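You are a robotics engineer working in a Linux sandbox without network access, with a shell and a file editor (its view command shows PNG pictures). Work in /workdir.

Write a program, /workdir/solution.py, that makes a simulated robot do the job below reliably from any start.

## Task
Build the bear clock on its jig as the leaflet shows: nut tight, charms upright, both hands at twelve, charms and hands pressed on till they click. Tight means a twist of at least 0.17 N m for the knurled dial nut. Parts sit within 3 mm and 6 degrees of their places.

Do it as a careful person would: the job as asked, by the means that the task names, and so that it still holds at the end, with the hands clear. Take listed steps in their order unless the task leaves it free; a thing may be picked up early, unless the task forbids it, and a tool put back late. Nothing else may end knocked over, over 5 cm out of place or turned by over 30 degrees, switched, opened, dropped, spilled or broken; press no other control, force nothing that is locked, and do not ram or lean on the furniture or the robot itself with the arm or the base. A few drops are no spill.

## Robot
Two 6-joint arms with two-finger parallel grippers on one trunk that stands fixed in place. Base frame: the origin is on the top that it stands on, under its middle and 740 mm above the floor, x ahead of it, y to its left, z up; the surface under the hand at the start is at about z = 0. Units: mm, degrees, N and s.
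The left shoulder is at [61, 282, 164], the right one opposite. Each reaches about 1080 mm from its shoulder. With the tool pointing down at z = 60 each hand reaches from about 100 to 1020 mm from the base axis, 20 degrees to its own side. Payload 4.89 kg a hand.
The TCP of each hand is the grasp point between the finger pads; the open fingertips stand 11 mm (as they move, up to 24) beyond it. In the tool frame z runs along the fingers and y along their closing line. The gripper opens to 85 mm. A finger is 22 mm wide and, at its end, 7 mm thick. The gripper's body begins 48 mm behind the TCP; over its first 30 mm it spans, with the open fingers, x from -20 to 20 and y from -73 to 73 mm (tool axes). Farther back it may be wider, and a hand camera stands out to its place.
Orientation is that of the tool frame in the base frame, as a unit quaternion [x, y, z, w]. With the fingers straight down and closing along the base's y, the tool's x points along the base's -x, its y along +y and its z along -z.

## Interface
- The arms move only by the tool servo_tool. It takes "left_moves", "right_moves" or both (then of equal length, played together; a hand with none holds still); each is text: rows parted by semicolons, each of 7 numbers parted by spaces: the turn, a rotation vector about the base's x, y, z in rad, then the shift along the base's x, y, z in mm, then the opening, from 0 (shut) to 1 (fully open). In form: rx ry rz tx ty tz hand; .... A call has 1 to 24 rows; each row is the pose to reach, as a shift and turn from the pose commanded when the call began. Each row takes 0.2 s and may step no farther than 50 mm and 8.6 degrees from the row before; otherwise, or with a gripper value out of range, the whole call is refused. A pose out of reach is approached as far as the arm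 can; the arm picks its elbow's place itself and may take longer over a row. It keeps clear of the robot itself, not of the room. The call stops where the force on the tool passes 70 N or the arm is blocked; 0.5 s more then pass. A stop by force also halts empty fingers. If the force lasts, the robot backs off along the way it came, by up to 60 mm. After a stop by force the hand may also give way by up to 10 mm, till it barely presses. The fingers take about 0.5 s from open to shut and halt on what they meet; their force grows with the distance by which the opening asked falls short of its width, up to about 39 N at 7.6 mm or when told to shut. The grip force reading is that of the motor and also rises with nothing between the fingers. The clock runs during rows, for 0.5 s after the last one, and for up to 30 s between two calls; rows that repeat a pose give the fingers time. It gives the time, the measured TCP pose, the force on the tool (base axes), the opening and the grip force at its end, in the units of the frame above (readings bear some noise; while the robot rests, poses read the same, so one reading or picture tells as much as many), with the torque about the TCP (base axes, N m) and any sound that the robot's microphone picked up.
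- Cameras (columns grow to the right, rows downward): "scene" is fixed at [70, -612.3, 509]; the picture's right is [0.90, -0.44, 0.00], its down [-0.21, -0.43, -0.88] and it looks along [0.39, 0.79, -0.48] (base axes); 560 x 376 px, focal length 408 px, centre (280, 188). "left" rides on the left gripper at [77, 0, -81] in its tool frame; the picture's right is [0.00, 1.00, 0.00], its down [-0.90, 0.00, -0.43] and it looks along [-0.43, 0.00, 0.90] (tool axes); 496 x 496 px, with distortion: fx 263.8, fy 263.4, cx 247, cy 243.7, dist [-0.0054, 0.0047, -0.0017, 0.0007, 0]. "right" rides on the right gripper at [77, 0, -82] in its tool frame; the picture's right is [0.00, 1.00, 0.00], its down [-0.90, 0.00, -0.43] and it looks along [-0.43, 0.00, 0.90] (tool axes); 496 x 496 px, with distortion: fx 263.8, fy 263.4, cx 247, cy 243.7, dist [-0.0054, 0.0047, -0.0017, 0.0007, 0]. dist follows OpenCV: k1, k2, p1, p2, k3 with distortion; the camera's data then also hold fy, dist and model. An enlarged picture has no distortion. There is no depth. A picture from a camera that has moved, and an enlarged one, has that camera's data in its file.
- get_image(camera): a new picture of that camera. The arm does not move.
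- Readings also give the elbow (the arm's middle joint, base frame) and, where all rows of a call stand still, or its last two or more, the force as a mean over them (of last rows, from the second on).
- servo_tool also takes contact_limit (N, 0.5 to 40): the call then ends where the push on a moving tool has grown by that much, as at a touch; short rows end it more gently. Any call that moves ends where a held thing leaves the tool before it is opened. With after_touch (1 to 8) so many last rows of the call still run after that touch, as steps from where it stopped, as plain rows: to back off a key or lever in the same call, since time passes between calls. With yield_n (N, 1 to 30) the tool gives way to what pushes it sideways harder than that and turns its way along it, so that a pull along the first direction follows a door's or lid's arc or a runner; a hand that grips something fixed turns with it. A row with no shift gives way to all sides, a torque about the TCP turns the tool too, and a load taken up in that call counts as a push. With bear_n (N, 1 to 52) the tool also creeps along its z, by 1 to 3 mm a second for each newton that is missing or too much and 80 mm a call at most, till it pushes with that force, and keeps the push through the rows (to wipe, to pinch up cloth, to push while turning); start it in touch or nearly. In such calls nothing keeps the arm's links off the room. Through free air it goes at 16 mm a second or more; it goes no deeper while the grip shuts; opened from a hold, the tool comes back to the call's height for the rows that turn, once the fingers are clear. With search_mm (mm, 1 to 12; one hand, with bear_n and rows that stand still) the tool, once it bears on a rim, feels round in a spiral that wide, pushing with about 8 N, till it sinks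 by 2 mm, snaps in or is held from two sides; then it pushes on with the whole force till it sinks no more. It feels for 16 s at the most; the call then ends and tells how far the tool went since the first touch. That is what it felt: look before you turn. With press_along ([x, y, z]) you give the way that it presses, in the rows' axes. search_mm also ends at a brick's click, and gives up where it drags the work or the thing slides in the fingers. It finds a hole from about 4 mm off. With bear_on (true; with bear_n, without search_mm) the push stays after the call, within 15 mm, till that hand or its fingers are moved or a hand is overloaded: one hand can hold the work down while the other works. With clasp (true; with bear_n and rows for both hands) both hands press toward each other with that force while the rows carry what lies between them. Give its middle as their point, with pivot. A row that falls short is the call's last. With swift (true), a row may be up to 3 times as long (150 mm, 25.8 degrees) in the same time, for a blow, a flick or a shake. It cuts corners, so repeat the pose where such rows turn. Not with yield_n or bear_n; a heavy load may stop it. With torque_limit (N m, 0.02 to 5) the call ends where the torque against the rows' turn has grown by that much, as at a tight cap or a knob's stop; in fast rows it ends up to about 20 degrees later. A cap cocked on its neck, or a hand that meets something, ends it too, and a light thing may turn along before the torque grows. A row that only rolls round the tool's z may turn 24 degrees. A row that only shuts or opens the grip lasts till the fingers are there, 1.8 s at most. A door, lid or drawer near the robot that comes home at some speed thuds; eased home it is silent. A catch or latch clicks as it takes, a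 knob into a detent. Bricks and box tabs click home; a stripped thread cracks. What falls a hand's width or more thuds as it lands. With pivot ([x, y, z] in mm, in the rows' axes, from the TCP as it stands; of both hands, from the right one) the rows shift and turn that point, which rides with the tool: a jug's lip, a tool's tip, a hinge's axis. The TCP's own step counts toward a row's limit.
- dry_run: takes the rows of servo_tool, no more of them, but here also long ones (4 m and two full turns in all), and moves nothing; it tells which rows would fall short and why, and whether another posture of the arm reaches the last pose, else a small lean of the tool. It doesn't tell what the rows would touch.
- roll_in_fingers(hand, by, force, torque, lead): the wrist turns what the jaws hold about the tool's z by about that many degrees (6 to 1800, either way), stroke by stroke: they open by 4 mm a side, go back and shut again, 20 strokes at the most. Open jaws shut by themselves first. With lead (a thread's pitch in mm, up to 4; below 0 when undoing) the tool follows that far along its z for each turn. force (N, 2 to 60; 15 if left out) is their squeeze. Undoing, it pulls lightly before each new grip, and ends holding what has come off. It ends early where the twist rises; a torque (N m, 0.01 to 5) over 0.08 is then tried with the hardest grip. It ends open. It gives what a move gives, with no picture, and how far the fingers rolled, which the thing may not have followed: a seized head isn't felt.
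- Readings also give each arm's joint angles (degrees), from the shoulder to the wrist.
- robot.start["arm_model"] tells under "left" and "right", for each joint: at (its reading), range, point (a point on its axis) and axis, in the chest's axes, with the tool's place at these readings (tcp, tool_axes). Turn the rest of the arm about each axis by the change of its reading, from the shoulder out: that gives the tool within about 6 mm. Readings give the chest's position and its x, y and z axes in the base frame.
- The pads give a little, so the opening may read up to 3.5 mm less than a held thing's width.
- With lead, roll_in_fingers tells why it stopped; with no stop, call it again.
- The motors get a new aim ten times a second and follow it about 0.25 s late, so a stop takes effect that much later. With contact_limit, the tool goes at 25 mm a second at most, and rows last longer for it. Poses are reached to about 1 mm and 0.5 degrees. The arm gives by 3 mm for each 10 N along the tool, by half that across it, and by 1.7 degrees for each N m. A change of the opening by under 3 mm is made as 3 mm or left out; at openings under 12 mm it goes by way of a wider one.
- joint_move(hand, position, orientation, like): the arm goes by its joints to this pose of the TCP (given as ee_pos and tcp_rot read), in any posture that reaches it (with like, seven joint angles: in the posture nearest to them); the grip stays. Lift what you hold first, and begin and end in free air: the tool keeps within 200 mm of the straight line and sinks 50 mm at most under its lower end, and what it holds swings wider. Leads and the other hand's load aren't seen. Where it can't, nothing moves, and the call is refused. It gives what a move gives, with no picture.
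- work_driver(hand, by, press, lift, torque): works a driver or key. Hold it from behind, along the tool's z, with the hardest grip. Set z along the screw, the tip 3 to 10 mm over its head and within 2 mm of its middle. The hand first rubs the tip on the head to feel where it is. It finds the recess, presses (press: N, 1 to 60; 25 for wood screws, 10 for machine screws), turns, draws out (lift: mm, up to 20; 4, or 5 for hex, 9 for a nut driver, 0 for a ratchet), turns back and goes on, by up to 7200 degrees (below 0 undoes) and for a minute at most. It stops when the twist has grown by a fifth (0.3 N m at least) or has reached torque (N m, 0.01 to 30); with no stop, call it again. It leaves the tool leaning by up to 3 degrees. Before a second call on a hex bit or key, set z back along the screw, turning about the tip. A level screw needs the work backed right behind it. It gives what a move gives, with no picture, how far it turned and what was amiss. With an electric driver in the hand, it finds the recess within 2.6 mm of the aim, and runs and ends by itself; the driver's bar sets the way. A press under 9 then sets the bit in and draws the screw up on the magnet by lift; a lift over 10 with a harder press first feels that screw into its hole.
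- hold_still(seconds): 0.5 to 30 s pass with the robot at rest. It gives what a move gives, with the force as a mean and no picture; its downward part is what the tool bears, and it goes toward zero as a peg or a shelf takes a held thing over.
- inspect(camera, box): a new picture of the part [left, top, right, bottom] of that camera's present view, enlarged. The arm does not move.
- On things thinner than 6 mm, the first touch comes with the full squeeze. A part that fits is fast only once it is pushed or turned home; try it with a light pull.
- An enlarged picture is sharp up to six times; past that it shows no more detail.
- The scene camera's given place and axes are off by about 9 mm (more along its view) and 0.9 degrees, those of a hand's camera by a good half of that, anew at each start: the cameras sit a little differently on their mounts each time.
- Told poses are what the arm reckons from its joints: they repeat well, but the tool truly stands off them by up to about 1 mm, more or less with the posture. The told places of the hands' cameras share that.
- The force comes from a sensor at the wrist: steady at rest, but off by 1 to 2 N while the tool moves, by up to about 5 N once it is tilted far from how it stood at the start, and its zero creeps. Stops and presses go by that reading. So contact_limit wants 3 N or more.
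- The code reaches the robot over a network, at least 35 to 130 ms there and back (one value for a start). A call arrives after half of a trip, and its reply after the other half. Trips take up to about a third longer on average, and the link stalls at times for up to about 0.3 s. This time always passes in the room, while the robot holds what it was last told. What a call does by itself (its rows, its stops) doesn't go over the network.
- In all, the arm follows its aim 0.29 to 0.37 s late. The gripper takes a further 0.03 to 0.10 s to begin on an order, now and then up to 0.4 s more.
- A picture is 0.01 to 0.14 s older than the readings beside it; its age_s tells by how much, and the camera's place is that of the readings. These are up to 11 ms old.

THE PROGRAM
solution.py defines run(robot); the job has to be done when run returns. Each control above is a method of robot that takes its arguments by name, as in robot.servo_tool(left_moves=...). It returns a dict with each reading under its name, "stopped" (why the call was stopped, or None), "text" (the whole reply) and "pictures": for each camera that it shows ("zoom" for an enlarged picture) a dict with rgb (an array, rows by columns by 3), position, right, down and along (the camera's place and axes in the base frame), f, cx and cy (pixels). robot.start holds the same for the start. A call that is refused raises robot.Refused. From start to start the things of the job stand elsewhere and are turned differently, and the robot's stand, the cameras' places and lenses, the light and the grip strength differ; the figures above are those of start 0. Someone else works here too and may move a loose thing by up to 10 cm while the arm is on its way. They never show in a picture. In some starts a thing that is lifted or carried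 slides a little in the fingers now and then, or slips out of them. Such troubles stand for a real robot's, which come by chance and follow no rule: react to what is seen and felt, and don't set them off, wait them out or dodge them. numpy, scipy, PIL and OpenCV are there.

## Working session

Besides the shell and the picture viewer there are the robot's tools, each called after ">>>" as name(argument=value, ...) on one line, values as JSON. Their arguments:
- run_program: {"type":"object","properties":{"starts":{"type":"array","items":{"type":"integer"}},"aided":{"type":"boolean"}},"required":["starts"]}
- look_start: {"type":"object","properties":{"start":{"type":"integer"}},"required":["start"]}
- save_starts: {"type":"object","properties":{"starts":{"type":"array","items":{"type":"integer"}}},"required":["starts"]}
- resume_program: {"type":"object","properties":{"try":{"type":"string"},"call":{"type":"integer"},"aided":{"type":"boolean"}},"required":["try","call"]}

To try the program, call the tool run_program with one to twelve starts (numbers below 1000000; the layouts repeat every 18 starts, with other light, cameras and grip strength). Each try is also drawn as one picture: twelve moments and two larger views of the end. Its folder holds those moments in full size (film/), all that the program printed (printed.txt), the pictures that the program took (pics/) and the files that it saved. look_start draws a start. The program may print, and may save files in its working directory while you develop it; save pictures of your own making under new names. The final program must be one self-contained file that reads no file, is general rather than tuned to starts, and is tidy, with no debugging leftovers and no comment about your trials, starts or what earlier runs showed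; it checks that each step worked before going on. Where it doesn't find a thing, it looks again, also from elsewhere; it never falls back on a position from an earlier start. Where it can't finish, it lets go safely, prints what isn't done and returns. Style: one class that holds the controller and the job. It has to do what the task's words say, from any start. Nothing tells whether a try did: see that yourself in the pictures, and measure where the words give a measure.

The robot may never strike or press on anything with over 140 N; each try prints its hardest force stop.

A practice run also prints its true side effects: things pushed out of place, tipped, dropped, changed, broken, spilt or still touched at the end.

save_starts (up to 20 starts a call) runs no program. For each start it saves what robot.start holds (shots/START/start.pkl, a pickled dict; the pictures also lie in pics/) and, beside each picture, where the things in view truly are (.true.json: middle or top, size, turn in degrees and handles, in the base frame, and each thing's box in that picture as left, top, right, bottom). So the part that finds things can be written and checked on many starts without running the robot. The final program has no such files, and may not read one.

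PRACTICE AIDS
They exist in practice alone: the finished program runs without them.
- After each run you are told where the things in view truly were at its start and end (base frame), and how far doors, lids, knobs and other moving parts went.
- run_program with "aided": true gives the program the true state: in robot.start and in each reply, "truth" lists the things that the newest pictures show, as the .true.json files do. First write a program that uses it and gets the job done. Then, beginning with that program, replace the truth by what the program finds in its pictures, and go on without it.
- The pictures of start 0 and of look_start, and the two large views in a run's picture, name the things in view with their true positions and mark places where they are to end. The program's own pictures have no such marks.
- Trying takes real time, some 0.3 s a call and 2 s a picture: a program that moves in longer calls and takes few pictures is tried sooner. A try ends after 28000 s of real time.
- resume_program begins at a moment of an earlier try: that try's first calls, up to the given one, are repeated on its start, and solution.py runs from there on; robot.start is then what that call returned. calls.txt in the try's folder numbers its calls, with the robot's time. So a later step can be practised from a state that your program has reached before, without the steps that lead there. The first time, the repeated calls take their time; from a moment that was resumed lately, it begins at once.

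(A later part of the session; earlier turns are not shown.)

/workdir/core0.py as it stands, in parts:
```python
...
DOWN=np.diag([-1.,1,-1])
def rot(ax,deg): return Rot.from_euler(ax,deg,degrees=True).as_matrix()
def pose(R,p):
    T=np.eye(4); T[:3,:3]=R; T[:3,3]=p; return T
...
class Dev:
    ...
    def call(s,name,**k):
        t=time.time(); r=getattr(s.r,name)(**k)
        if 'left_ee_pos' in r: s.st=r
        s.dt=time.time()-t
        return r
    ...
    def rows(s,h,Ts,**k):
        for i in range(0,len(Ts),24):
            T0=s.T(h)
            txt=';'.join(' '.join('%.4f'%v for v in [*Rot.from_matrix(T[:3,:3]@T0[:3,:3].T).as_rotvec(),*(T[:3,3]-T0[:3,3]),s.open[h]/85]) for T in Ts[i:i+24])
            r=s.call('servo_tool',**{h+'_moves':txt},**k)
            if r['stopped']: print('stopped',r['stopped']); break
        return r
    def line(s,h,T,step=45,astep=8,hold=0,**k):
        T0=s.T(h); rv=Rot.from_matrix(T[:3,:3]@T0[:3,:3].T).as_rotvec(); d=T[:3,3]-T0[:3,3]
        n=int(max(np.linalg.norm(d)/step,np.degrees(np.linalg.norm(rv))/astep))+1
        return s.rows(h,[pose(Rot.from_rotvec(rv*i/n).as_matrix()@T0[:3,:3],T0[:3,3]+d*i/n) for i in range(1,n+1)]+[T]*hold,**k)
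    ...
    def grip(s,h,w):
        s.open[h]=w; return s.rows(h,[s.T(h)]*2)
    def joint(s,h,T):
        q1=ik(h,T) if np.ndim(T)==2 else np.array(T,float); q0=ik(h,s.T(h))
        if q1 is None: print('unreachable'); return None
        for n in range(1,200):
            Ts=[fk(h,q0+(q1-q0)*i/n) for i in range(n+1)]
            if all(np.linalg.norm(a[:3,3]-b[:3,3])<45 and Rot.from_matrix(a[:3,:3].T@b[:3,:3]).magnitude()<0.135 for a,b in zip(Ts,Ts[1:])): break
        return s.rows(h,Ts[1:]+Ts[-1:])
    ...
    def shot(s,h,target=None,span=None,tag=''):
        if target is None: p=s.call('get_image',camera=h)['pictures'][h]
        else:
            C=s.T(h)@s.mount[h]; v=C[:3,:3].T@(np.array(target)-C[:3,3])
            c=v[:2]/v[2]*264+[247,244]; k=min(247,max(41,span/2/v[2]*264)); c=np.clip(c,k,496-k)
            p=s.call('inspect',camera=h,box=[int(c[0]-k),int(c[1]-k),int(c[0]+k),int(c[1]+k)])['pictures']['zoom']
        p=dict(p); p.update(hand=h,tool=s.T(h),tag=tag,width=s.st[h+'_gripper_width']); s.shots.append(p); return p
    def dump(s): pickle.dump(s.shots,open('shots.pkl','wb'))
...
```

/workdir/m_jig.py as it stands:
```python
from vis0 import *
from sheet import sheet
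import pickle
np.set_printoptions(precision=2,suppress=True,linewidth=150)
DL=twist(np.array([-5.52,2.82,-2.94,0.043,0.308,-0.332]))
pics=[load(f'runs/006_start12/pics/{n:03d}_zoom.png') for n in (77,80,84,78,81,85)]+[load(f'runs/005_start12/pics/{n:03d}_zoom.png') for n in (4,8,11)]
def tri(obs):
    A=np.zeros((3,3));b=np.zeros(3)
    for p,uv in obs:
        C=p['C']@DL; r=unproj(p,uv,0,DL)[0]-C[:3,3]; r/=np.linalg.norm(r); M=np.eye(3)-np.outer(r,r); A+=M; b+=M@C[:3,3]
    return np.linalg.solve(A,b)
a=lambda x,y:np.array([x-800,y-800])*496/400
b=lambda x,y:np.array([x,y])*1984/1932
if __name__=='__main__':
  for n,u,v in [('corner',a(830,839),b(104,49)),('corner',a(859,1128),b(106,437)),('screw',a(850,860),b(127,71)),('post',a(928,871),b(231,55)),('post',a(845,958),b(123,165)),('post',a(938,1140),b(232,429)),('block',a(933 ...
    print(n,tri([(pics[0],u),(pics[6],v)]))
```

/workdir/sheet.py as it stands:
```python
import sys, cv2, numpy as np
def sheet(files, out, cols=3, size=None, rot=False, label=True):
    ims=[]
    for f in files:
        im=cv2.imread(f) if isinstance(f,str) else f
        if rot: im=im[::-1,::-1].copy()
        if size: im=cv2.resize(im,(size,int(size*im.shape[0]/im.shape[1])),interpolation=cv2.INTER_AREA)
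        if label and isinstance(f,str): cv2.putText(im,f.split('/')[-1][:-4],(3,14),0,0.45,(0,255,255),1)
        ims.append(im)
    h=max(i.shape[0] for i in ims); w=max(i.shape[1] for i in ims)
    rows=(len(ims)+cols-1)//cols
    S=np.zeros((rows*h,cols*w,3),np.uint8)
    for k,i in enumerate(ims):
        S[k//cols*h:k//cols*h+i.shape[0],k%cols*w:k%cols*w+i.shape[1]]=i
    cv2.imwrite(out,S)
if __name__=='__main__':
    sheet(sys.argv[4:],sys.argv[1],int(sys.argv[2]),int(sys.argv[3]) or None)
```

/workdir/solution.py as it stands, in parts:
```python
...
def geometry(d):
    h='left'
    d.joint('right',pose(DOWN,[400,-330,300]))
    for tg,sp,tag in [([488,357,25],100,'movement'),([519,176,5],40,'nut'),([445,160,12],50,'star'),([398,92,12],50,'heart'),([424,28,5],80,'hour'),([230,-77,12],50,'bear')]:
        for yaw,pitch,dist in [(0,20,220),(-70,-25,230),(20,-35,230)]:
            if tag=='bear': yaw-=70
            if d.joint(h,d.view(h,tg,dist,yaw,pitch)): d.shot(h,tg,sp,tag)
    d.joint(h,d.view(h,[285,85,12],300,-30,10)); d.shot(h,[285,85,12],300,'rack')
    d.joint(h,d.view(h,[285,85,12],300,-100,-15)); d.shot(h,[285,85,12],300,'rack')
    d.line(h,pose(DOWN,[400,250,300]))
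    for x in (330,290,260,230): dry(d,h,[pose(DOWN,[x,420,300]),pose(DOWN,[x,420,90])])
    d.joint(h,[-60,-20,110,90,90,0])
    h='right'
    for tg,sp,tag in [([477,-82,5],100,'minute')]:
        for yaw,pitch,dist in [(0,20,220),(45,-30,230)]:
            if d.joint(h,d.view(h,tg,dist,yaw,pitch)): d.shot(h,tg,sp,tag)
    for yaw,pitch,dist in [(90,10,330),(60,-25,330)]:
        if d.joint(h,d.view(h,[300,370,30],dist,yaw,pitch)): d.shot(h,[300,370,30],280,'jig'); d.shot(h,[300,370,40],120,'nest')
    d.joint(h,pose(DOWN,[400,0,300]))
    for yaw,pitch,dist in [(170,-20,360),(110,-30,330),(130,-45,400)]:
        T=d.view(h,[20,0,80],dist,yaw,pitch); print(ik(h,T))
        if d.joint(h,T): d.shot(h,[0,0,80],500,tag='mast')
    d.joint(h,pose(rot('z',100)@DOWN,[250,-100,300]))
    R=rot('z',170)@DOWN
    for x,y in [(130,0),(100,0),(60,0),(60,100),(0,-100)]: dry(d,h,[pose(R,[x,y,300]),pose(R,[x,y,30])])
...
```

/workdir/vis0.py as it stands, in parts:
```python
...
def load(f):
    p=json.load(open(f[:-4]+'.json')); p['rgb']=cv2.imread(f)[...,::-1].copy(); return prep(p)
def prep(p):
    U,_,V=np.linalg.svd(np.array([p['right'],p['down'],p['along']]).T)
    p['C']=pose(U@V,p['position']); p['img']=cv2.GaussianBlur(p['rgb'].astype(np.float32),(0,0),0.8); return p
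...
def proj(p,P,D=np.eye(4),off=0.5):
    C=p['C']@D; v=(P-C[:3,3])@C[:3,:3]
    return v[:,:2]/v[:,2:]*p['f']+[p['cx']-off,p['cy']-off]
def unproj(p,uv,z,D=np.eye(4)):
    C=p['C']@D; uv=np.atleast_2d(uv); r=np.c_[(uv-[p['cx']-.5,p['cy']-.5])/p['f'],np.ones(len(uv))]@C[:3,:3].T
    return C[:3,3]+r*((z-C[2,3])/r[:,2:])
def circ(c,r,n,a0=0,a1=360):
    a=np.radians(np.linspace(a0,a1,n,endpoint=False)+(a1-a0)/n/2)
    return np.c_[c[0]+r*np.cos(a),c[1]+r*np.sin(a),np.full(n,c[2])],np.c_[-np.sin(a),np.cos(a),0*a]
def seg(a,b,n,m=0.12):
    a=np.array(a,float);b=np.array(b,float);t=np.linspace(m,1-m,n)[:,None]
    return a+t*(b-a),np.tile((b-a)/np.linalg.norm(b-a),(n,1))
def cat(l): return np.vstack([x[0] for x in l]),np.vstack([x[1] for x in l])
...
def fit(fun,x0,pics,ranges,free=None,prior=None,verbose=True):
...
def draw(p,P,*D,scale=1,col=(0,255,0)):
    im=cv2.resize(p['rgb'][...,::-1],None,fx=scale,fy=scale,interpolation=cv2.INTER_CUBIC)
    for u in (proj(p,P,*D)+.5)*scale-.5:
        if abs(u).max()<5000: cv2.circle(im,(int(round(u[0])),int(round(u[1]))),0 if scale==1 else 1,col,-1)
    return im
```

```bash
cd /workdir; cat > m_jig2.py <<'EOF'
from m_jig import *
def rect(x0,x1,y0,y1,z,n=8,sides=range(4)):
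    c=[(x1,y1,z),(x0,y1,z),(x0,y0,z),(x1,y0,z)]
    return [seg(c[k],c[(k+1)%4],n) for k in sides]
names='hx hy zp sx sy rs zs ring rp zpost bh zb wi wo zw gap'.split()
def jig(g,big):
    hx,hy,zp,sx,sy,rs,zs,ring,rp,zpost,bh,zb,wi,wo,zw,gap=g
    l=[]
    if big:
        l+=rect(-hx,hx,-hy,hy,zp,20)
        l+=[circ((i*sx,j*sy,zs),rs,12) for i in(-1,1) for j in(-1,1)]
        l+=[circ((ring*np.cos(t),ring*np.sin(t),zpost),rp,14) for t in np.radians(22.5+45*np.arange(8))]
    else:
        l+=rect(-bh,bh,-bh,bh,zb,14)
        for s in(-1,1):
            for t in(-1,1): l+=rect(s*wi,s*wo,t*gap,t*wo,zw,5)
    return cat(l)
def fun(x,p):
    P,T=jig(x[3:],p['big']); R=rot('z',x[2]); return P@R.T+[x[0],x[1],0],T@R.T,DL
for p,bg in zip(pics,(1,1,1,0,0,0,1,0,0)): p['big']=bg
if __name__=='__main__':
  x=np.array([305.3,359.5,-90+.4, 112,112,12,98,98,4,13,100,7.5,62,39.5,42,29,37,47,14])
  x=fit(fun,x,[p for p in pics if p['big']],[8,6,4,3,2],free=range(13))
  x=fit(fun,x,[p for p in pics if not p['big']],[10,8,6,4,3],free=range(13,19))
  print(x[:3],dict(zip(names,x[3:].round(2).tolist())))
  sheet([draw(p,*[fun(x,p)[i] for i in (0,2)]) for p in (pics[1],pics[3],pics[8])],'tmp/a.png',3)
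EOF
python3 m_jig2.py
```

```text
med res 0.245 n 717
med res 0.789 n 487
[303.85 358.39 -89.43] {'hx': 111.82, 'hy': 111.79, 'zp': 11.76, 'sx': 97.83, 'sy': 97.84, 'rs': 3.8, 'zs': 14.29, 'ring': 99.31, 'rp': 6.53, 'zpost': 61.18, 'bh': 39.66, 'zb': 46.58, 'wi': 28.81, 'wo': 36.34, 'zw': 51.81, 'gap': 13.51}
```

View /workdir/tmp/a.png

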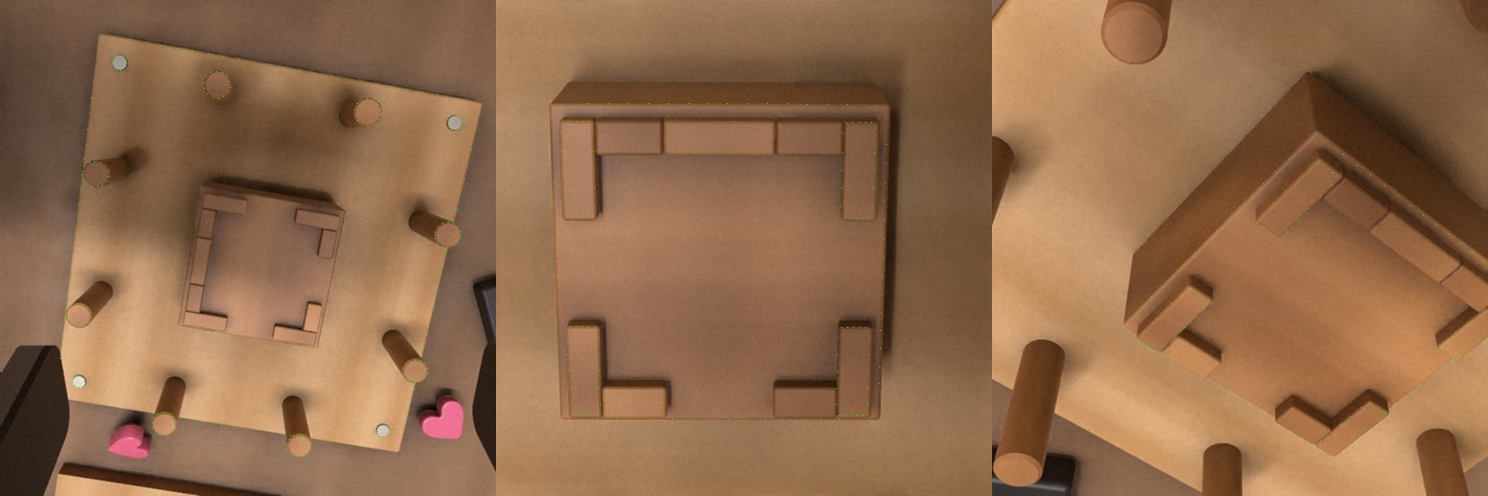

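```bash
cd /workdir
cat >> vis0.py <<'EOF'
def resample(o,step):
    o=np.vstack([o,o[:1]]); s=np.r_[0,np.cumsum(np.linalg.norm(np.diff(o,axis=0),axis=1))]
    n=step if isinstance(step,int) else int(s[-1]/step); t=(np.arange(n)+.5)*s[-1]/n
    f=lambda t:np.c_[np.interp(t,s,o[:,0]),np.interp(t,s,o[:,1])]
    d=f(t+.2)-f(t-.2); return f(t),d/np.linalg.norm(d,axis=1)[:,None]
def solid_points(solids):
    P=[];T=[]
    for o,z0,z1,n in solids:
        p,t=resample(np.array(o,float),n)
        for z in (z0,z1): P.append(np.c_[p,np.full(n,z)]); T.append(np.c_[t,np.zeros(n)])
    return np.vstack(P),np.vstack(T)
def sil(solids,M,p,D):
    m=np.zeros((496,496),np.uint8)
    for o,z0,z1,n in solids:
        o=np.array(o,float)
        a,b=[np.round(proj(p,np.c_[o,np.full(len(o),z)]@M[:3,:3].T+M[:3,3],D)*8).astype(np.int32) for z in(z0,z1)]
        for q in [a,b]+[np.array([a[i-1],a[i],b[i],b[i-1]]) for i in range(len(o))]: cv2.fillPoly(m,[q],1,shift=3)
    P,T=solid_points(solids); P=P@M[:3,:3].T+M[:3,3]; T=T@M[:3,:3].T
    uv=proj(p,P,D); t=proj(p,P+.1*T,D)-uv; t/=np.linalg.norm(t,axis=1)[:,None]; n=np.c_[t[:,1],-t[:,0]]
    g=lambda u:m[np.clip(np.round(u[:,1]).astype(int),0,495),np.clip(np.round(u[:,0]).astype(int),0,495)]
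    return (g(uv+2*n)==0)|(g(uv-2*n)==0)
def disc(r,c=(0,0),n=32):
    a=np.arange(n)*2*np.pi/n; return np.c_[c[0]+r*np.cos(a),c[1]+r*np.sin(a)]
def mirror(h):
    h=np.array(h,float); return np.vstack([h,h[-2:0:-1]*[-1,1]])
def fit_solid(make,x,pics,D,stages):
    x=np.array(x,float)
    def M(x): return pose(rot('z',x[2]),[x[0],x[1],0])
    def fun(x,p):
        P,T=solid_points(make(x[3:])); R=rot('z',x[2]); return (P@R.T+[x[0],x[1],0])[p['keep']],(T@R.T)[p['keep']],p.get('D',D)
    for rng,free in stages:
        for p in pics: p['keep']=sil(make(x[3:]),M(x),p,p.get('D',D))
        x=fit(fun,x,pics,[rng],free=range(len(x)) if free is None else free,verbose=rng==stages[-1][0])
    return x,[draw(p,*[fun(x,p)[i] for i in (0,2)]) for p in pics]
EOF
cat > m_parts.py <<'EOF'
from m_jig import *
S=[prep(p) for p in pickle.load(open('runs/007_start12/shots.pkl','rb'))]
old=lambda n:load(f'runs/005_start12/pics/{n:03d}_zoom.png')
def top_outline(p,c,yaw,test):
    L=np.log(p['img']+5); f=np.dstack([L[...,0]-L[...,1],L[...,1]-L[...,2]]); f-=np.median(f.reshape(-1,2),0)
    cs,_=cv2.findContours(test(f).astype(np.uint8),cv2.RETR_EXTERNAL,cv2.CHAIN_APPROX_NONE)
    o=unproj(p,max(cs,key=cv2.contourArea)[:,0].astype(float),16,DL)[:,:2]
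    o=(o-c)@rot('z',yaw)[:2,:2]; mid=(o.max(0)+o.min(0))/2
    return o-mid, c+rot('z',yaw)[:2,:2]@mid
if __name__=='__main__':
  out=[]
  for name,i,c,yaw,test,extra in [('heart',9,[398,92],-59,lambda f:f[...,1]<-.3,[36]),('bear',15,[230,-77],-86,lambda f:f[...,0]+f[...,1]>.35,[])]:
    o,c=top_outline(S[i],np.array(c,float),yaw,test); print(name,c,o.max(0))
    a=np.radians(np.arange(-90,91,10 if name=='heart' else 7.5))
    th=np.arctan2(o[:,1],abs(o[:,0])); k=np.argsort(th); r=np.interp(a,th[k],np.hypot(*o.T)[k])
    make=lambda g:[(mirror(np.c_[np.cos(a),np.sin(a)]*g[2:,None]),g[0],g[1],150)]
    x,ims=fit_solid(make,np.r_[c,yaw,8,16.5,r],S[i:i+3]+[old(n) for n in extra],DL,[(10,range(5)),(6,range(5)),(4,None),(3,None),(2,None)])
    print(x[:5]); print(np.round(np.c_[np.cos(a),np.sin(a)]*x[5:,None],1).tolist()); out+=ims[:2]
  a=np.radians(90+36*np.arange(10))
  make=lambda g:[(np.c_[np.cos(a),np.sin(a)]*np.tile(g[2:4],5)[:,None],g[0],g[1],150)]
  x,ims=fit_solid(make,[444,160,175,8,16.5,16.2,8.5],S[6:9]+[old(32)],DL,[(20,range(3)),(10,range(7)),(6,None),(4,None),(2,None)]); print('star',x); out+=ims[1:2]
  make=lambda g:[(disc(g[2]),g[0],g[1],100)]
  x,ims=fit_solid(make,[519,176,0,.5,9.5,12.3],S[3:6]+[old(29)],DL,[(15,[0,1]),(10,[0,1,3,4,5]),(5,[0,1,3,4,5]),(3,[0,1,3,4,5])]); print('nut',x); out+=ims[1:2]
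  nut=x
  fun=lambda x,p:(*circ((nut[0],nut[1],x[1]),x[0],40),DL)
  print('nut bore',fit(fun,[5.3,10],S[3:6],[8,4,2]))
  make=lambda g:[(disc(g[0]),g[1],g[2],50),(mirror([(0,0),(g[3],0),(g[4],g[5]),(0,g[6])]),g[7],g[8],100)]
  x,ims=fit_solid(make,[403,27.6,-89,8,0,9,2.3,5,36,50,3,5.5],S[12:15]+[old(43)],DL,[(12,range(3)),(8,None),(5,None),(3,None),(2,None)]); print('hour',x); out+=ims[1:2]
  hr=x
  print('hour bore',fit(lambda x,p:(*circ((hr[0],hr[1],x[1]),x[0],40),DL),[3.2,9],S[12:15],[6,4,2]))
  sq=lambda h,c=0:np.array([(h,-h+c),(h,h-c),(h-c,h),(-h+c,h),(-h,h-c),(-h,-h+c),(-h+c,-h),(h-c,-h)])
  make=lambda g:[(sq(g[0],1.2),g[1],g[2],120),(mirror([(0,20),(g[3],20),(g[3],g[4]),(0,g[4])]),g[5],g[6],60)]
  x,ims=fit_solid(make,[478.3,351.8,-62,28,1,15,11,50,0.5,2],S[0:2]+[old(22),old(25)],DL,[(10,range(3)),(6,None),(4,None),(2,None)]); print('movement',x); out+=ims[1:2]
  sheet(out,'tmp/a.png',4,400)
  # shaft profile: unproject onto the vertical plane through the axis
  for p in (S[2],):
    C=p['C']@DL; d=np.r_[x[:2],0]-C[:3,3]; side=np.cross(d,[0,0,1]); side/=np.linalg.norm(side)
    zz,ss=np.meshgrid(np.arange(60,10,-.1),np.arange(-12,12,.1),indexing='ij')
    uv=proj(p,np.r_[x[:2],0]+ss.reshape(-1,1)*side+zz.reshape(-1,1)*[0,0,1],DL).astype(np.float32).reshape(*zz.shape,2)
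    im=cv2.remap(p['rgb'][...,::-1],uv[...,0],uv[...,1],cv2.INTER_CUBIC)
    for z in range(15,60,5): cv2.line(im,(0,(60-z)*10),(40,(60-z)*10),(0,255,0)); cv2.putText(im,str(z),(0,(60-z)*10),0,.4,(0,255,0))
    for s in range(-10,11,2): cv2.line(im,(120+s*10,0),(120+s*10,15),(0,255,0))
    a=cv2.imread('tmp/a.png'); cv2.imwrite('tmp/a.png',np.hstack([a,cv2.resize(im,(384,800))]))
EOF
python3 m_parts.py
```

```text
heart [397.    90.76] [14.42 12.28]
med res 0.322 n 442
[397.23  90.71 -58.62   7.72  16.48]
[[0.0, -12.6], [2.1, -11.6], [3.7, -10.2], [5.1, -8.8], [6.3, -7.6], [7.6, -6.4], [8.8, -5.1], [10.1, -3.7], [11.5, -2.0], [12.9, 0.0], [14.1, 2.5], [14.5, 5.3], [14.0, 8.1], [12.3, 10.3], [10.1, 12.0], [7.1, 12.2], [4.1, 11.2], [1.4, 7.9], [0.0, 6.8]]
bear [228.89 -77.95] [16.13 12.83]
med res 0.243 n 293
[229.08 -77.92 -85.     7.3   16.33]
[[0.0, -12.4], [1.6, -12.4], [3.4, -12.6], [5.2, -12.6], [7.0, -12.0], [9.3, -12.1], [11.2, -11.2], [12.9, -9.9], [14.4, -8.3], [15.3, -6.3], [15.9, -4.3], [16.2, -2.1], [15.7, 0.0], [15.1, 2.0], [14.9, 4.0], [16.1, 6.7], [15.9, 9.2], [14.7, 11.3], [12.7, 12.7], [9.5, 12.3], [5.1, 8.8], [3.8, 9.1], [2.5, 9.2], [1.2, 9.4], [0.0, 9.5]]
med res 0.802 n 296
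star [444.24 160.61 175.81   7.74  16.61  16.94   8.54]
med res 0.763 n 331
nut [517.55 174.39   0.    -0.55  10.04  11.62]
med res 0.228 n 90
nut bore [ 5.32 10.43]
med res 0.346 n 641
hour [401.85  26.62 -88.12   8.03   0.83   9.71   1.72   5.57  35.65  49.77   3.33   3.33]
med res 0.181 n 77
hour bore [3.08 9.77]
med res 0.197 n 455
movement [477.53 350.59 -61.41  27.75   0.68  14.41  10.78  49.99  -0.08   2.64]
```

View /workdir/tmp/a.png

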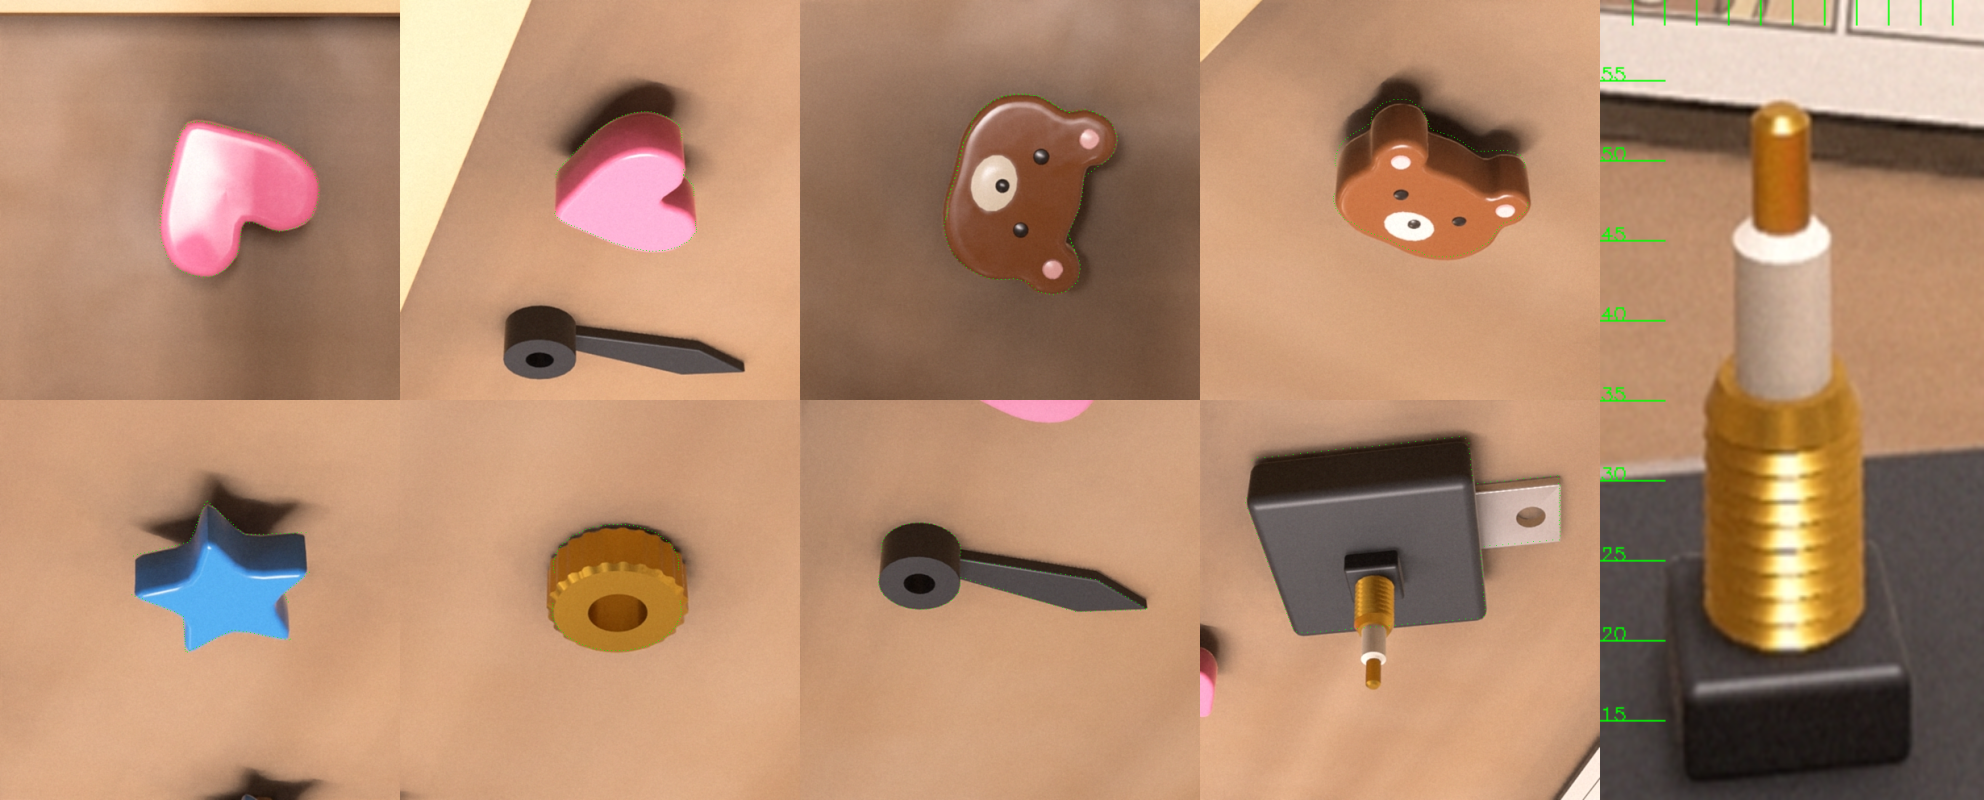

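```bash
cd /workdir
cat >> core0.py <<'EOF'
    def log(s,*a):
        with open('log.txt','a') as f: print(*a,file=f)
    def say(s,h,m=''):
        st=s.st; s.log(m,'t',st['clock'],'p',st[h+'_ee_pos'],'F',st[h+'_ft_force'],'M',st[h+'_torque'],'w',st[h+'_gripper_width'],'g',st[h+'_grip_force'],[l[:260] for l in st['text'].split('\n') if not l.startswith(('left_','right_','chest','clock','left joints allow','right joints allow'))],[k for k in st if not k.startswith(('left_','right_','chest','clock','left joints allow','right joints allow','text','stopped','pictures'))])
    def exact(s,h,T):
        s.line(h,T,hold=1); s.line(h,T,hold=1)
def down(x,y,z,yaw): return pose(rot('z',yaw)@DOWN,[x,y,z])
EOF
sed -i "s/if r\['stopped'\]: print('stopped',r\['stopped'\]); break/if r['stopped']: break/" core0.py
cat core0.py > solution.py; cat >> solution.py <<'EOF'
def run(robot):
    d=Dev(robot); h='left'
    try:
        d.joint('right',down(400,-100,300,60))
        d.open[h]=72
        d.joint(h,down(477.5,350.6,160,28.6)); d.exact(h,down(477.53,350.59,60,28.6))
        d.line(h,down(477.53,350.59,23,28.6),step=15,hold=1); d.say(h,'at movement')
        d.grip(h,0); d.say(h,'gripped')
        d.line(h,down(477.53,350.59,130,28.6)); d.call('hold_still',seconds=.5); d.say(h,'lifted'); d.shot(h,tag='held')
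        d.line(h,down(303.85,358.39,130,.57)); d.exact(h,down(303.85,358.39,82,.57)); d.say(h,'above'); d.shot(h,(303.85,358.39,60),130)
        d.line(h,down(303.85,358.39,62,.57),step=3,contact_limit=6); d.say(h,'down')
        d.grip(h,68); d.line(h,down(303.85,358.39,170,.57)); d.shot(h,(303.85,358.39,60),130)
        a=-58.78+48.75; e=np.array([310.13,621.03])+119.5*np.array([np.cos(np.radians(a)),np.sin(np.radians(a))])
        d.open[h]=70
        d.joint(h,down(*e,150,a)); d.exact(h,down(*e,100,a)); d.line(h,down(*e,72,a),step=10,hold=1); d.call('hold_still',seconds=.5); d.say(h,'at ear'); d.shot(h,tag='ear')
        d.grip(h,0); d.say(h,'gripped'); d.shot(h,tag='ear')
        for z in (77,87,107,150):
            d.line(h,down(*e,z,a),step=5); d.call('hold_still',seconds=.5); d.say(h,'lift')
            d.shots.append(d.call('inspect',camera='scene',box=[205,130,345,224])['pictures']['zoom'])
        d.shot(h,tag='ear')
        d.call('hold_still',seconds=10); d.say(h,'10 s'); d.shot(h,tag='ear')
        d.shots.append(d.call('inspect',camera='scene',box=[205,130,345,224])['pictures']['zoom'])
    finally: d.dump()
EOF
```

```text
(no output)
```

>>> run_program(starts=[12])

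```text
start 12: the program ran to its end; ended at 52 s after 41 calls; force stops 0; side effects: clock dial is still touched; picture: runs/008_start12/film.png
truly, at the start (base frame, mm): clock movement middle [488.0, 357.0, 27.0], turned -62.0 degrees; bear dial middle [313.0, 624.0, 65.0], turned -59.0 degrees; knurled dial nut middle [519.0, 176.0, 5.0], turned -1.0 degrees; pegged bear middle [84.0, 201.0, 9.0], turned 77.0 degrees; pegged bear middle [230.0, 113.0, 16.0], turned -85.0 degrees; pegged bear middle [191.0, 10.0, 10.0], turned 103.0 degrees; pegged bear middle [230.0, -77.0, 9.0], turned -86.0 degrees; pegged heart middle [398.0, 92.0, 9.0], turned -59.0 degrees; pegged heart middle [442.0, 274.0, 9.0], turned 52.0 degrees; pegged heart middle [242.0, 227.0, 9.0], turned -68.0 degrees; pegged heart middle [53.0, 92.0, 9.0], turned -176.0 degrees; pegged star middle [116.0, 264.0, 9.0], turned 85.0 degrees; pegged star middle [490.0, 76.0, 9.0], turned -35.0 degrees; pegged star middle [445.0, 160.0, 9.0], turned 175.0 degrees; pegged star middle [165.0, 73.0, 9.0], turned -142.0 degrees; hour hand middle [424.0, 28.0, 5.0], turned -89.0 degrees
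truly, at the end (base frame, mm): clock movement middle [316.0, 361.0, 76.0], turned -89.0 degrees; bear dial middle [321.0, 619.0, 98.0], turned -59.0 degrees; knurled dial nut middle [519.0, 176.0, 5.0], turned -1.0 degrees; pegged bear middle [84.0, 201.0, 9.0], turned 77.0 degrees; pegged bear middle [230.0, 113.0, 16.0], turned -85.0 degrees; pegged bear middle [191.0, 10.0, 10.0], turned 103.0 degrees; pegged bear middle [230.0, -77.0, 9.0], turned -86.0 degrees; pegged heart middle [398.0, 92.0, 9.0], turned -59.0 degrees; pegged heart middle [442.0, 274.0, 9.0], turned 52.0 degrees; pegged heart middle [242.0, 227.0, 9.0], turned -68.0 degrees; pegged heart middle [53.0, 92.0, 9.0], turned -176.0 degrees; pegged star middle [116.0, 264.0, 9.0], turned 85.0 degrees; pegged star middle [490.0, 76.0, 9.0], turned -35.0 degrees; pegged star middle [445.0, 160.0, 9.0], turned 175.0 degrees; pegged star middle [165.0, 73.0, 9.0], turned -142.0 degrees; hour hand middle [424.0, 28.0, 5.0], turned -89.0 degrees
```

```bash
cd /workdir; cat > last.py <<'EOF'
import sys,glob,pickle,cv2
from sheet import sheet
d=sorted(glob.glob('runs/*'))[-1]
print(d); print(open(d+'/log.txt').read())
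S=pickle.load(open(d+'/shots.pkl','rb'))
ims=[]
for i,p in enumerate(S):
    im=p['rgb'][...,::-1].copy(); cv2.putText(im,str(i),(3,20),0,0.7,(0,255,255),2); ims.append(im)
if ims: sheet(ims,'tmp/a.png',4,int(sys.argv[1]) if len(sys.argv)>1 else 380)
EOF
python3 last.py
```

```text
runs/008_start12
at movement t 8.9 p [477.8, 351.2, 23.2] F [0.3, 0.0, 0.7] M [0.01, 0.04, 0.02] w 72.4 g 0.0 [] []
gripped t 10.6 p [477.8, 351.2, 23.4] F [0.4, 0.0, 0.8] M [-0.01, 0.06, 0.01] w 56.0 g 39.5 [] []
lifted t 13.0 p [477.6, 350.0, 129.8] F [0.6, -0.2, -0.6] M [0.04, 0.09, 0.0] w 56.0 g 39.8 [] []
above t 17.3 p [303.8, 358.8, 82.2] F [0.9, -0.8, 0.9] M [0.1, 0.14, 0.01] w 56.0 g 39.5 [] []
down t 18.6 p [304.5, 357.8, 80.2] F [0.9, -0.5, 1.9] M [0.02, 0.06, 0.02] w 56.0 g 39.6 ["stopped in row 3 (left hand): the force on the tool changed by as much as was asked; the commanded pose now lies on the row's line, as far along as the tool got"] []
at ear t 28.7 p [427.6, 600.2, 72.4] F [0.5, 0.1, 1.1] M [-0.03, 0.08, 0.02] w 70.8 g 0.2 [] []
gripped t 30.1 p [427.7, 600.3, 72.9] F [0.6, 0.4, 1.5] M [-0.12, 0.04, 0.02] w 53.6 g 40.1 [] []
lift t 32.2 p [427.9, 600.0, 75.9] F [0.7, 0.0, -1.6] M [-0.04, -0.01, 0.0] w 53.6 g 39.7 [] []
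lift t 34.9 p [427.8, 600.5, 87.2] F [1.1, -0.4, -1.2] M [0.01, 0.04, -0.01] w 53.6 g 39.9 [] []
lift t 37.7 p [428.1, 600.4, 107.0] F [0.4, 0.3, -2.7] M [-0.08, -0.05, 0.01] w 53.6 g 39.8 [] []
lift t 41.4 p [428.0, 599.9, 149.7] F [0.2, -0.4, -2.4] M [0.04, -0.12, -0.02] w 53.6 g 39.2 [] []
10 s t 52.2 p [428.0, 600.1, 150.3] F [0.5, -0.5, -0.4] M [0.11, 0.07, -0.03] w 53.6 g 39.4 [] []
```

View /workdir/tmp/a.png

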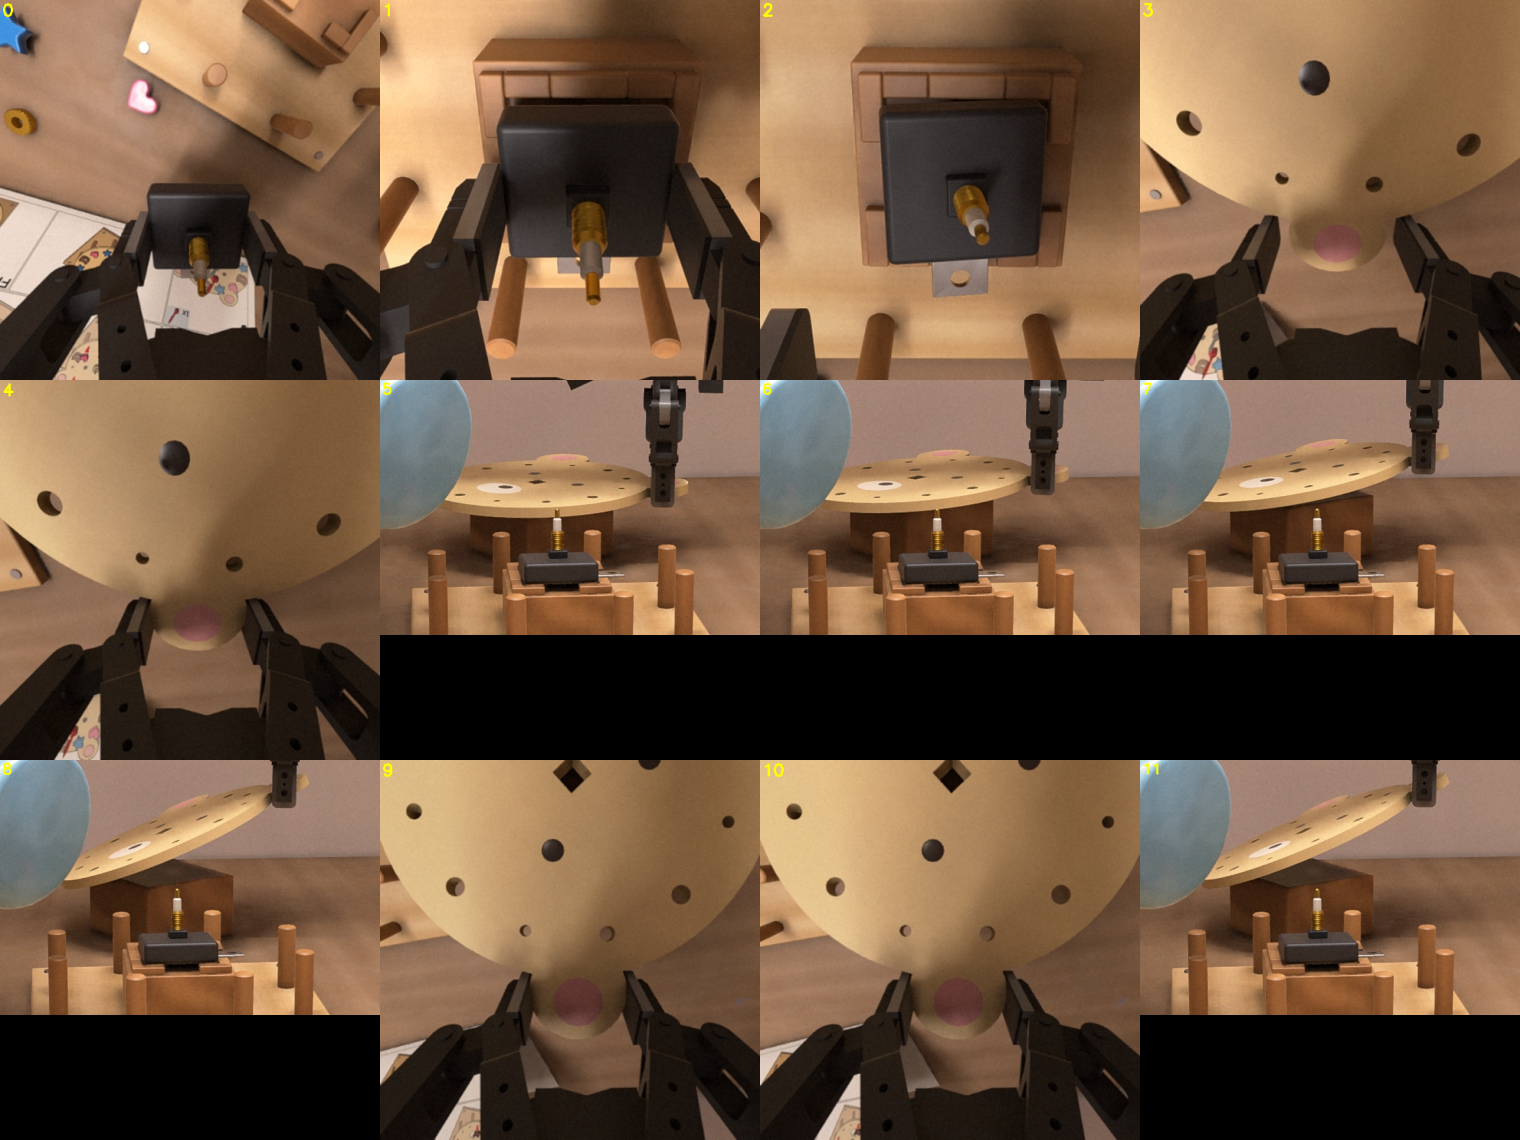

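```bash
cd /workdir
cat > m_nest.py <<'EOF'
from m_jig2 import *
S=[prep(p) for p in pickle.load(open('runs/008_start12/shots.pkl','rb'))]
sq=lambda h,c=0:np.array([(h,-h+c),(h,h-c),(h-c,h),(-h+c,h),(-h,h-c),(-h,-h+c),(-h+c,-h),(h-c,-h)])
sol=[(sq(27.75,1.2),.68,14.41,120),(mirror([(0,20),(10.8,20),(10.8,50),(0,50)]),0,2,60),(disc(1.75),45,52.5,10),(disc(3),37,45,10)]
for p,z in ((S[1],58.8),(S[2],50)):
    x=np.array([304,359,z,0,0,-89.4])
    M=lambda x:pose(Rot.from_euler('zxy',x[[5,3,4]],degrees=True).as_matrix(),x[:3])
    for rng in (12,8,5,3,2):
        keep=sil(sol,M(x),p,DL)
        def fun(x,p):
            P,T=solid_points(sol); m=M(x); return (P@m[:3,:3].T+m[:3,3])[keep],(T@m[:3,:3].T)[keep],DL
        x=fit(fun,x,[p],[rng],verbose=rng==2)
    print(x,p['tool'][:3,3])
# scene side view enlarged
im=S[5]['rgb'][...,::-1]; cv2.imwrite('tmp/a.png',np.hstack([cv2.resize(im[170:370,130:400],None,fx=2.48,fy=2.48,interpolation=cv2.INTER_CUBIC)[:496],S[2]['rgb'][...,::-1]]))
EOF
python3 m_nest.py
```

```text
med res 0.222 n 60
[301.27 358.89  61.92  -3.58  -1.23 -90.25] [303.8 358.8  82.2]
med res 0.118 n 144
[304.04 356.17  49.06  -6.81  -1.39 -88.39] [303.2 358.6 169.8]
```

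View /workdir/tmp/a.png

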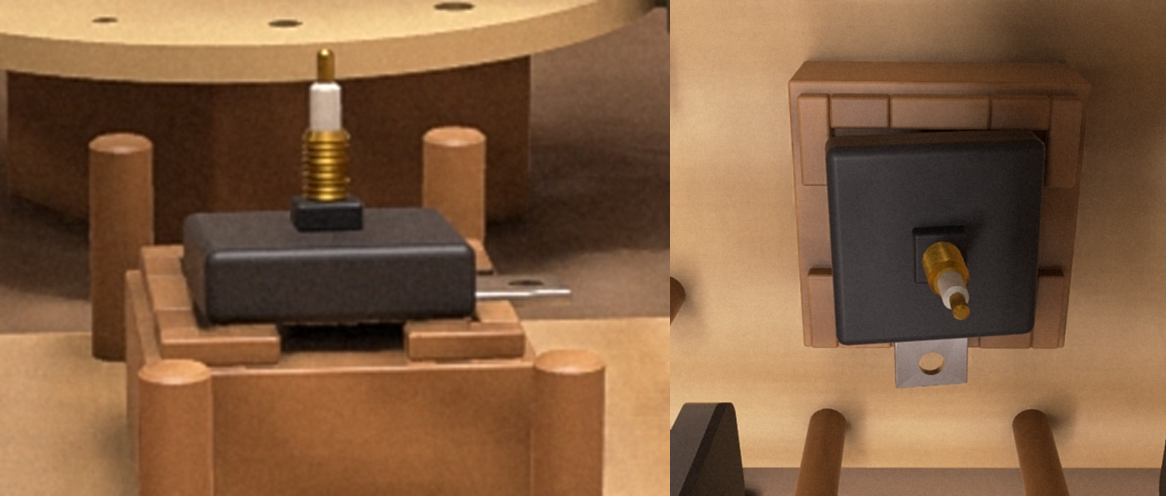

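```bash
cd /workdir; sed -n 8,14p runs/008_start12/calls.txt | tr '\n' ';'; cat core0.py > solution.py; cat >> solution.py <<'EOF'
def run(robot):
    d=Dev(robot); h='left'; d.open[h]=0
    try:
        d.say(h,'resumed')
        for k in range(3):
            d.line(h,down(303.85,358.39,62,.57),step=3,contact_limit=6); d.say(h,'down')
            d.exact(h,down(303.85,358.39,82,.57))
        d.line(h,down(303.85,358.39,76,.57),hold=2); d.say(h,'76')
        d.line(h,down(303.85,358.39,73,.57),hold=2); d.say(h,'73')
        r=d.rows(h,[d.T(h)]*5,bear_n=10,search_mm=4); d.say(h,'search')
        d.grip(h,68); d.line(h,down(303.85,358.39,170,.57)); d.shot(h,(303.85,358.39,60),130)
        a=-58.78+48.75; u=np.array([np.cos(np.radians(a)),np.sin(np.radians(a))]); e=np.array([310.13,621.03])+114.5*u
        d.open[h]=74
        d.joint(h,down(*e,150,a)); d.exact(h,down(*e,100,a))
        for zg in (80.5,72):
            d.line(h,down(*e,zg,a),step=10,hold=2); d.say(h,'at ear')
            d.grip(h,0); d.say(h,'gripped'); d.shot(h,tag='ear')
            d.line(h,down(*e,zg+60,a),step=8); d.call('hold_still',seconds=2); d.say(h,'lift')
            d.shots.append(d.call('inspect',camera='scene',box=[205,130,345,224])['pictures']['zoom']); d.shot(h,tag='ear')
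            d.line(h,down(*e,zg,a),step=6,hold=2); d.say(h,'back'); d.grip(h,74)
    finally: d.dump()
EOF
```

```text
8 13.0 s hold_still;9 13.1 s get_image;10 14.8 s servo_tool;11 16.2 s servo_tool;12 17.3 s servo_tool;13 17.4 s inspect;14 18.6 s servo_tool;
```

>>> resume_program(try="008_start12", call=13)

```text
start 12: the program ran to its end; ended at 84 s after 36 calls; force stops 0; side effects: none; picture: runs/009_start12/film.png
truly, at the start (base frame, mm): clock movement middle [488.0, 357.0, 27.0], turned -62.0 degrees; bear dial middle [313.0, 624.0, 65.0], turned -59.0 degrees; knurled dial nut middle [519.0, 176.0, 5.0], turned -1.0 degrees; pegged bear middle [84.0, 201.0, 9.0], turned 77.0 degrees; pegged bear middle [230.0, 113.0, 16.0], turned -85.0 degrees; pegged bear middle [191.0, 10.0, 10.0], turned 103.0 degrees; pegged bear middle [230.0, -77.0, 9.0], turned -86.0 degrees; pegged heart middle [398.0, 92.0, 9.0], turned -59.0 degrees; pegged heart middle [442.0, 274.0, 9.0], turned 52.0 degrees; pegged heart middle [242.0, 227.0, 9.0], turned -68.0 degrees; pegged heart middle [53.0, 92.0, 9.0], turned -176.0 degrees; pegged star middle [116.0, 264.0, 9.0], turned 85.0 degrees; pegged star middle [490.0, 76.0, 9.0], turned -35.0 degrees; pegged star middle [445.0, 160.0, 9.0], turned 175.0 degrees; pegged star middle [165.0, 73.0, 9.0], turned -142.0 degrees; hour hand middle [424.0, 28.0, 5.0], turned -89.0 degrees
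truly, at the end (base frame, mm): clock movement middle [316.0, 361.0, 73.0], turned -90.0 degrees; bear dial middle [311.0, 622.0, 65.0], turned -57.0 degrees; knurled dial nut middle [519.0, 176.0, 5.0], turned -1.0 degrees; pegged bear middle [84.0, 201.0, 9.0], turned 77.0 degrees; pegged bear middle [230.0, 113.0, 16.0], turned -85.0 degrees; pegged bear middle [191.0, 10.0, 10.0], turned 103.0 degrees; pegged bear middle [230.0, -77.0, 9.0], turned -86.0 degrees; pegged heart middle [398.0, 92.0, 9.0], turned -59.0 degrees; pegged heart middle [442.0, 274.0, 9.0], turned 52.0 degrees; pegged heart middle [242.0, 227.0, 9.0], turned -68.0 degrees; pegged heart middle [53.0, 92.0, 9.0], turned -176.0 degrees; pegged star middle [116.0, 264.0, 9.0], turned 85.0 degrees; pegged star middle [490.0, 76.0, 9.0], turned -35.0 degrees; pegged star middle [445.0, 160.0, 9.0], turned 175.0 degrees; pegged star middle [165.0, 73.0, 9.0], turned -142.0 degrees; hour hand middle [424.0, 28.0, 5.0], turned -89.0 degrees
```

```bash
cd /workdir; python3 last.py
```

```text
runs/009_start12
resumed t 17.4 p [303.8, 358.9, 82.2] F [0.9, -0.9, 1.1] M [0.12, 0.14, 0.0] w 56.0 g 40.1 ['1.82 times; it has an f, cx and cy of its own'] ['1.82 times; it has an f, cx and cy of its own', 'arm_model']
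down t 18.6 p [304.3, 358.0, 80.2] F [0.9, -0.5, 1.9] M [0.02, 0.04, 0.02] w 56.0 g 39.4 ["stopped in row 3 (left hand): the force on the tool changed by as much as was asked; the commanded pose now lies on the row's line, as far along as the tool got"] []
down t 22.5 p [304.7, 358.9, 74.5] F [0.5, -0.2, 0.4] M [0.05, 0.04, -0.02] w 56.0 g 39.3 ["stopped in row 5 (left hand): the force on the tool changed by as much as was asked; the commanded pose now lies on the row's line, as far along as the tool got"] []
down t 26.4 p [304.6, 358.8, 74.6] F [0.2, 0.1, 1.3] M [0.09, 0.05, -0.04] w 56.0 g 39.8 ["stopped in row 5 (left hand): the force on the tool changed by as much as was asked; the commanded pose now lies on the row's line, as far along as the tool got"] []
76 t 30.0 p [304.4, 358.9, 76.0] F [1.4, 4.1, 1.7] M [0.0, 0.12, -0.12] w 56.0 g 39.0 [] []
73 t 31.3 p [303.9, 358.9, 74.3] F [0.3, 2.8, 3.6] M [0.08, -0.09, -0.05] w 56.0 g 39.6 [] []
search t 48.4 p [304.4, 360.5, 73.5] F [6.0, -26.3, 11.8] M [-0.27, -0.17, -0.64] w 56.0 g 40.4 ['the left tool went since the first touch: [0.3, 1.6, -1.0]'] ['the left tool went since the first touch']
at ear t 58.5 p [422.6, 601.3, 81.1] F [0.7, -0.5, 1.5] M [0.08, 0.1, 0.01] w 74.0 g 0.1 [] []
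gripped t 60.4 p [423.0, 600.7, 81.0] F [1.2, 1.3, 3.3] M [0.04, 0.08, -0.05] w 54.0 g 40.0 [] []
lift t 65.5 p [422.6, 601.2, 139.7] F [0.7, 0.1, -1.2] M [-0.02, 0.05, -0.03] w 54.0 g 39.0 [] []
back t 69.0 p [422.9, 601.7, 82.0] F [1.4, 0.9, 3.3] M [0.16, 0.17, -0.03] w 54.0 g 39.0 [] []
at ear t 71.6 p [423.1, 600.6, 72.5] F [0.6, 0.0, 0.3] M [-0.01, 0.09, 0.0] w 74.0 g 0.0 [] []
gripped t 73.6 p [423.1, 600.6, 72.9] F [0.1, -0.4, 3.5] M [0.0, 0.06, 0.04] w 53.6 g 39.7 [] []
lift t 78.7 p [422.8, 600.9, 131.3] F [0.9, -0.2, -1.9] M [-0.03, -0.06, -0.01] w 53.6 g 39.4 [] []
back t 82.0 p [423.0, 602.0, 73.3] F [1.1, 0.8, 3.3] M [-0.05, 0.17, 0.01] w 53.6 g 39.4 [] []
```

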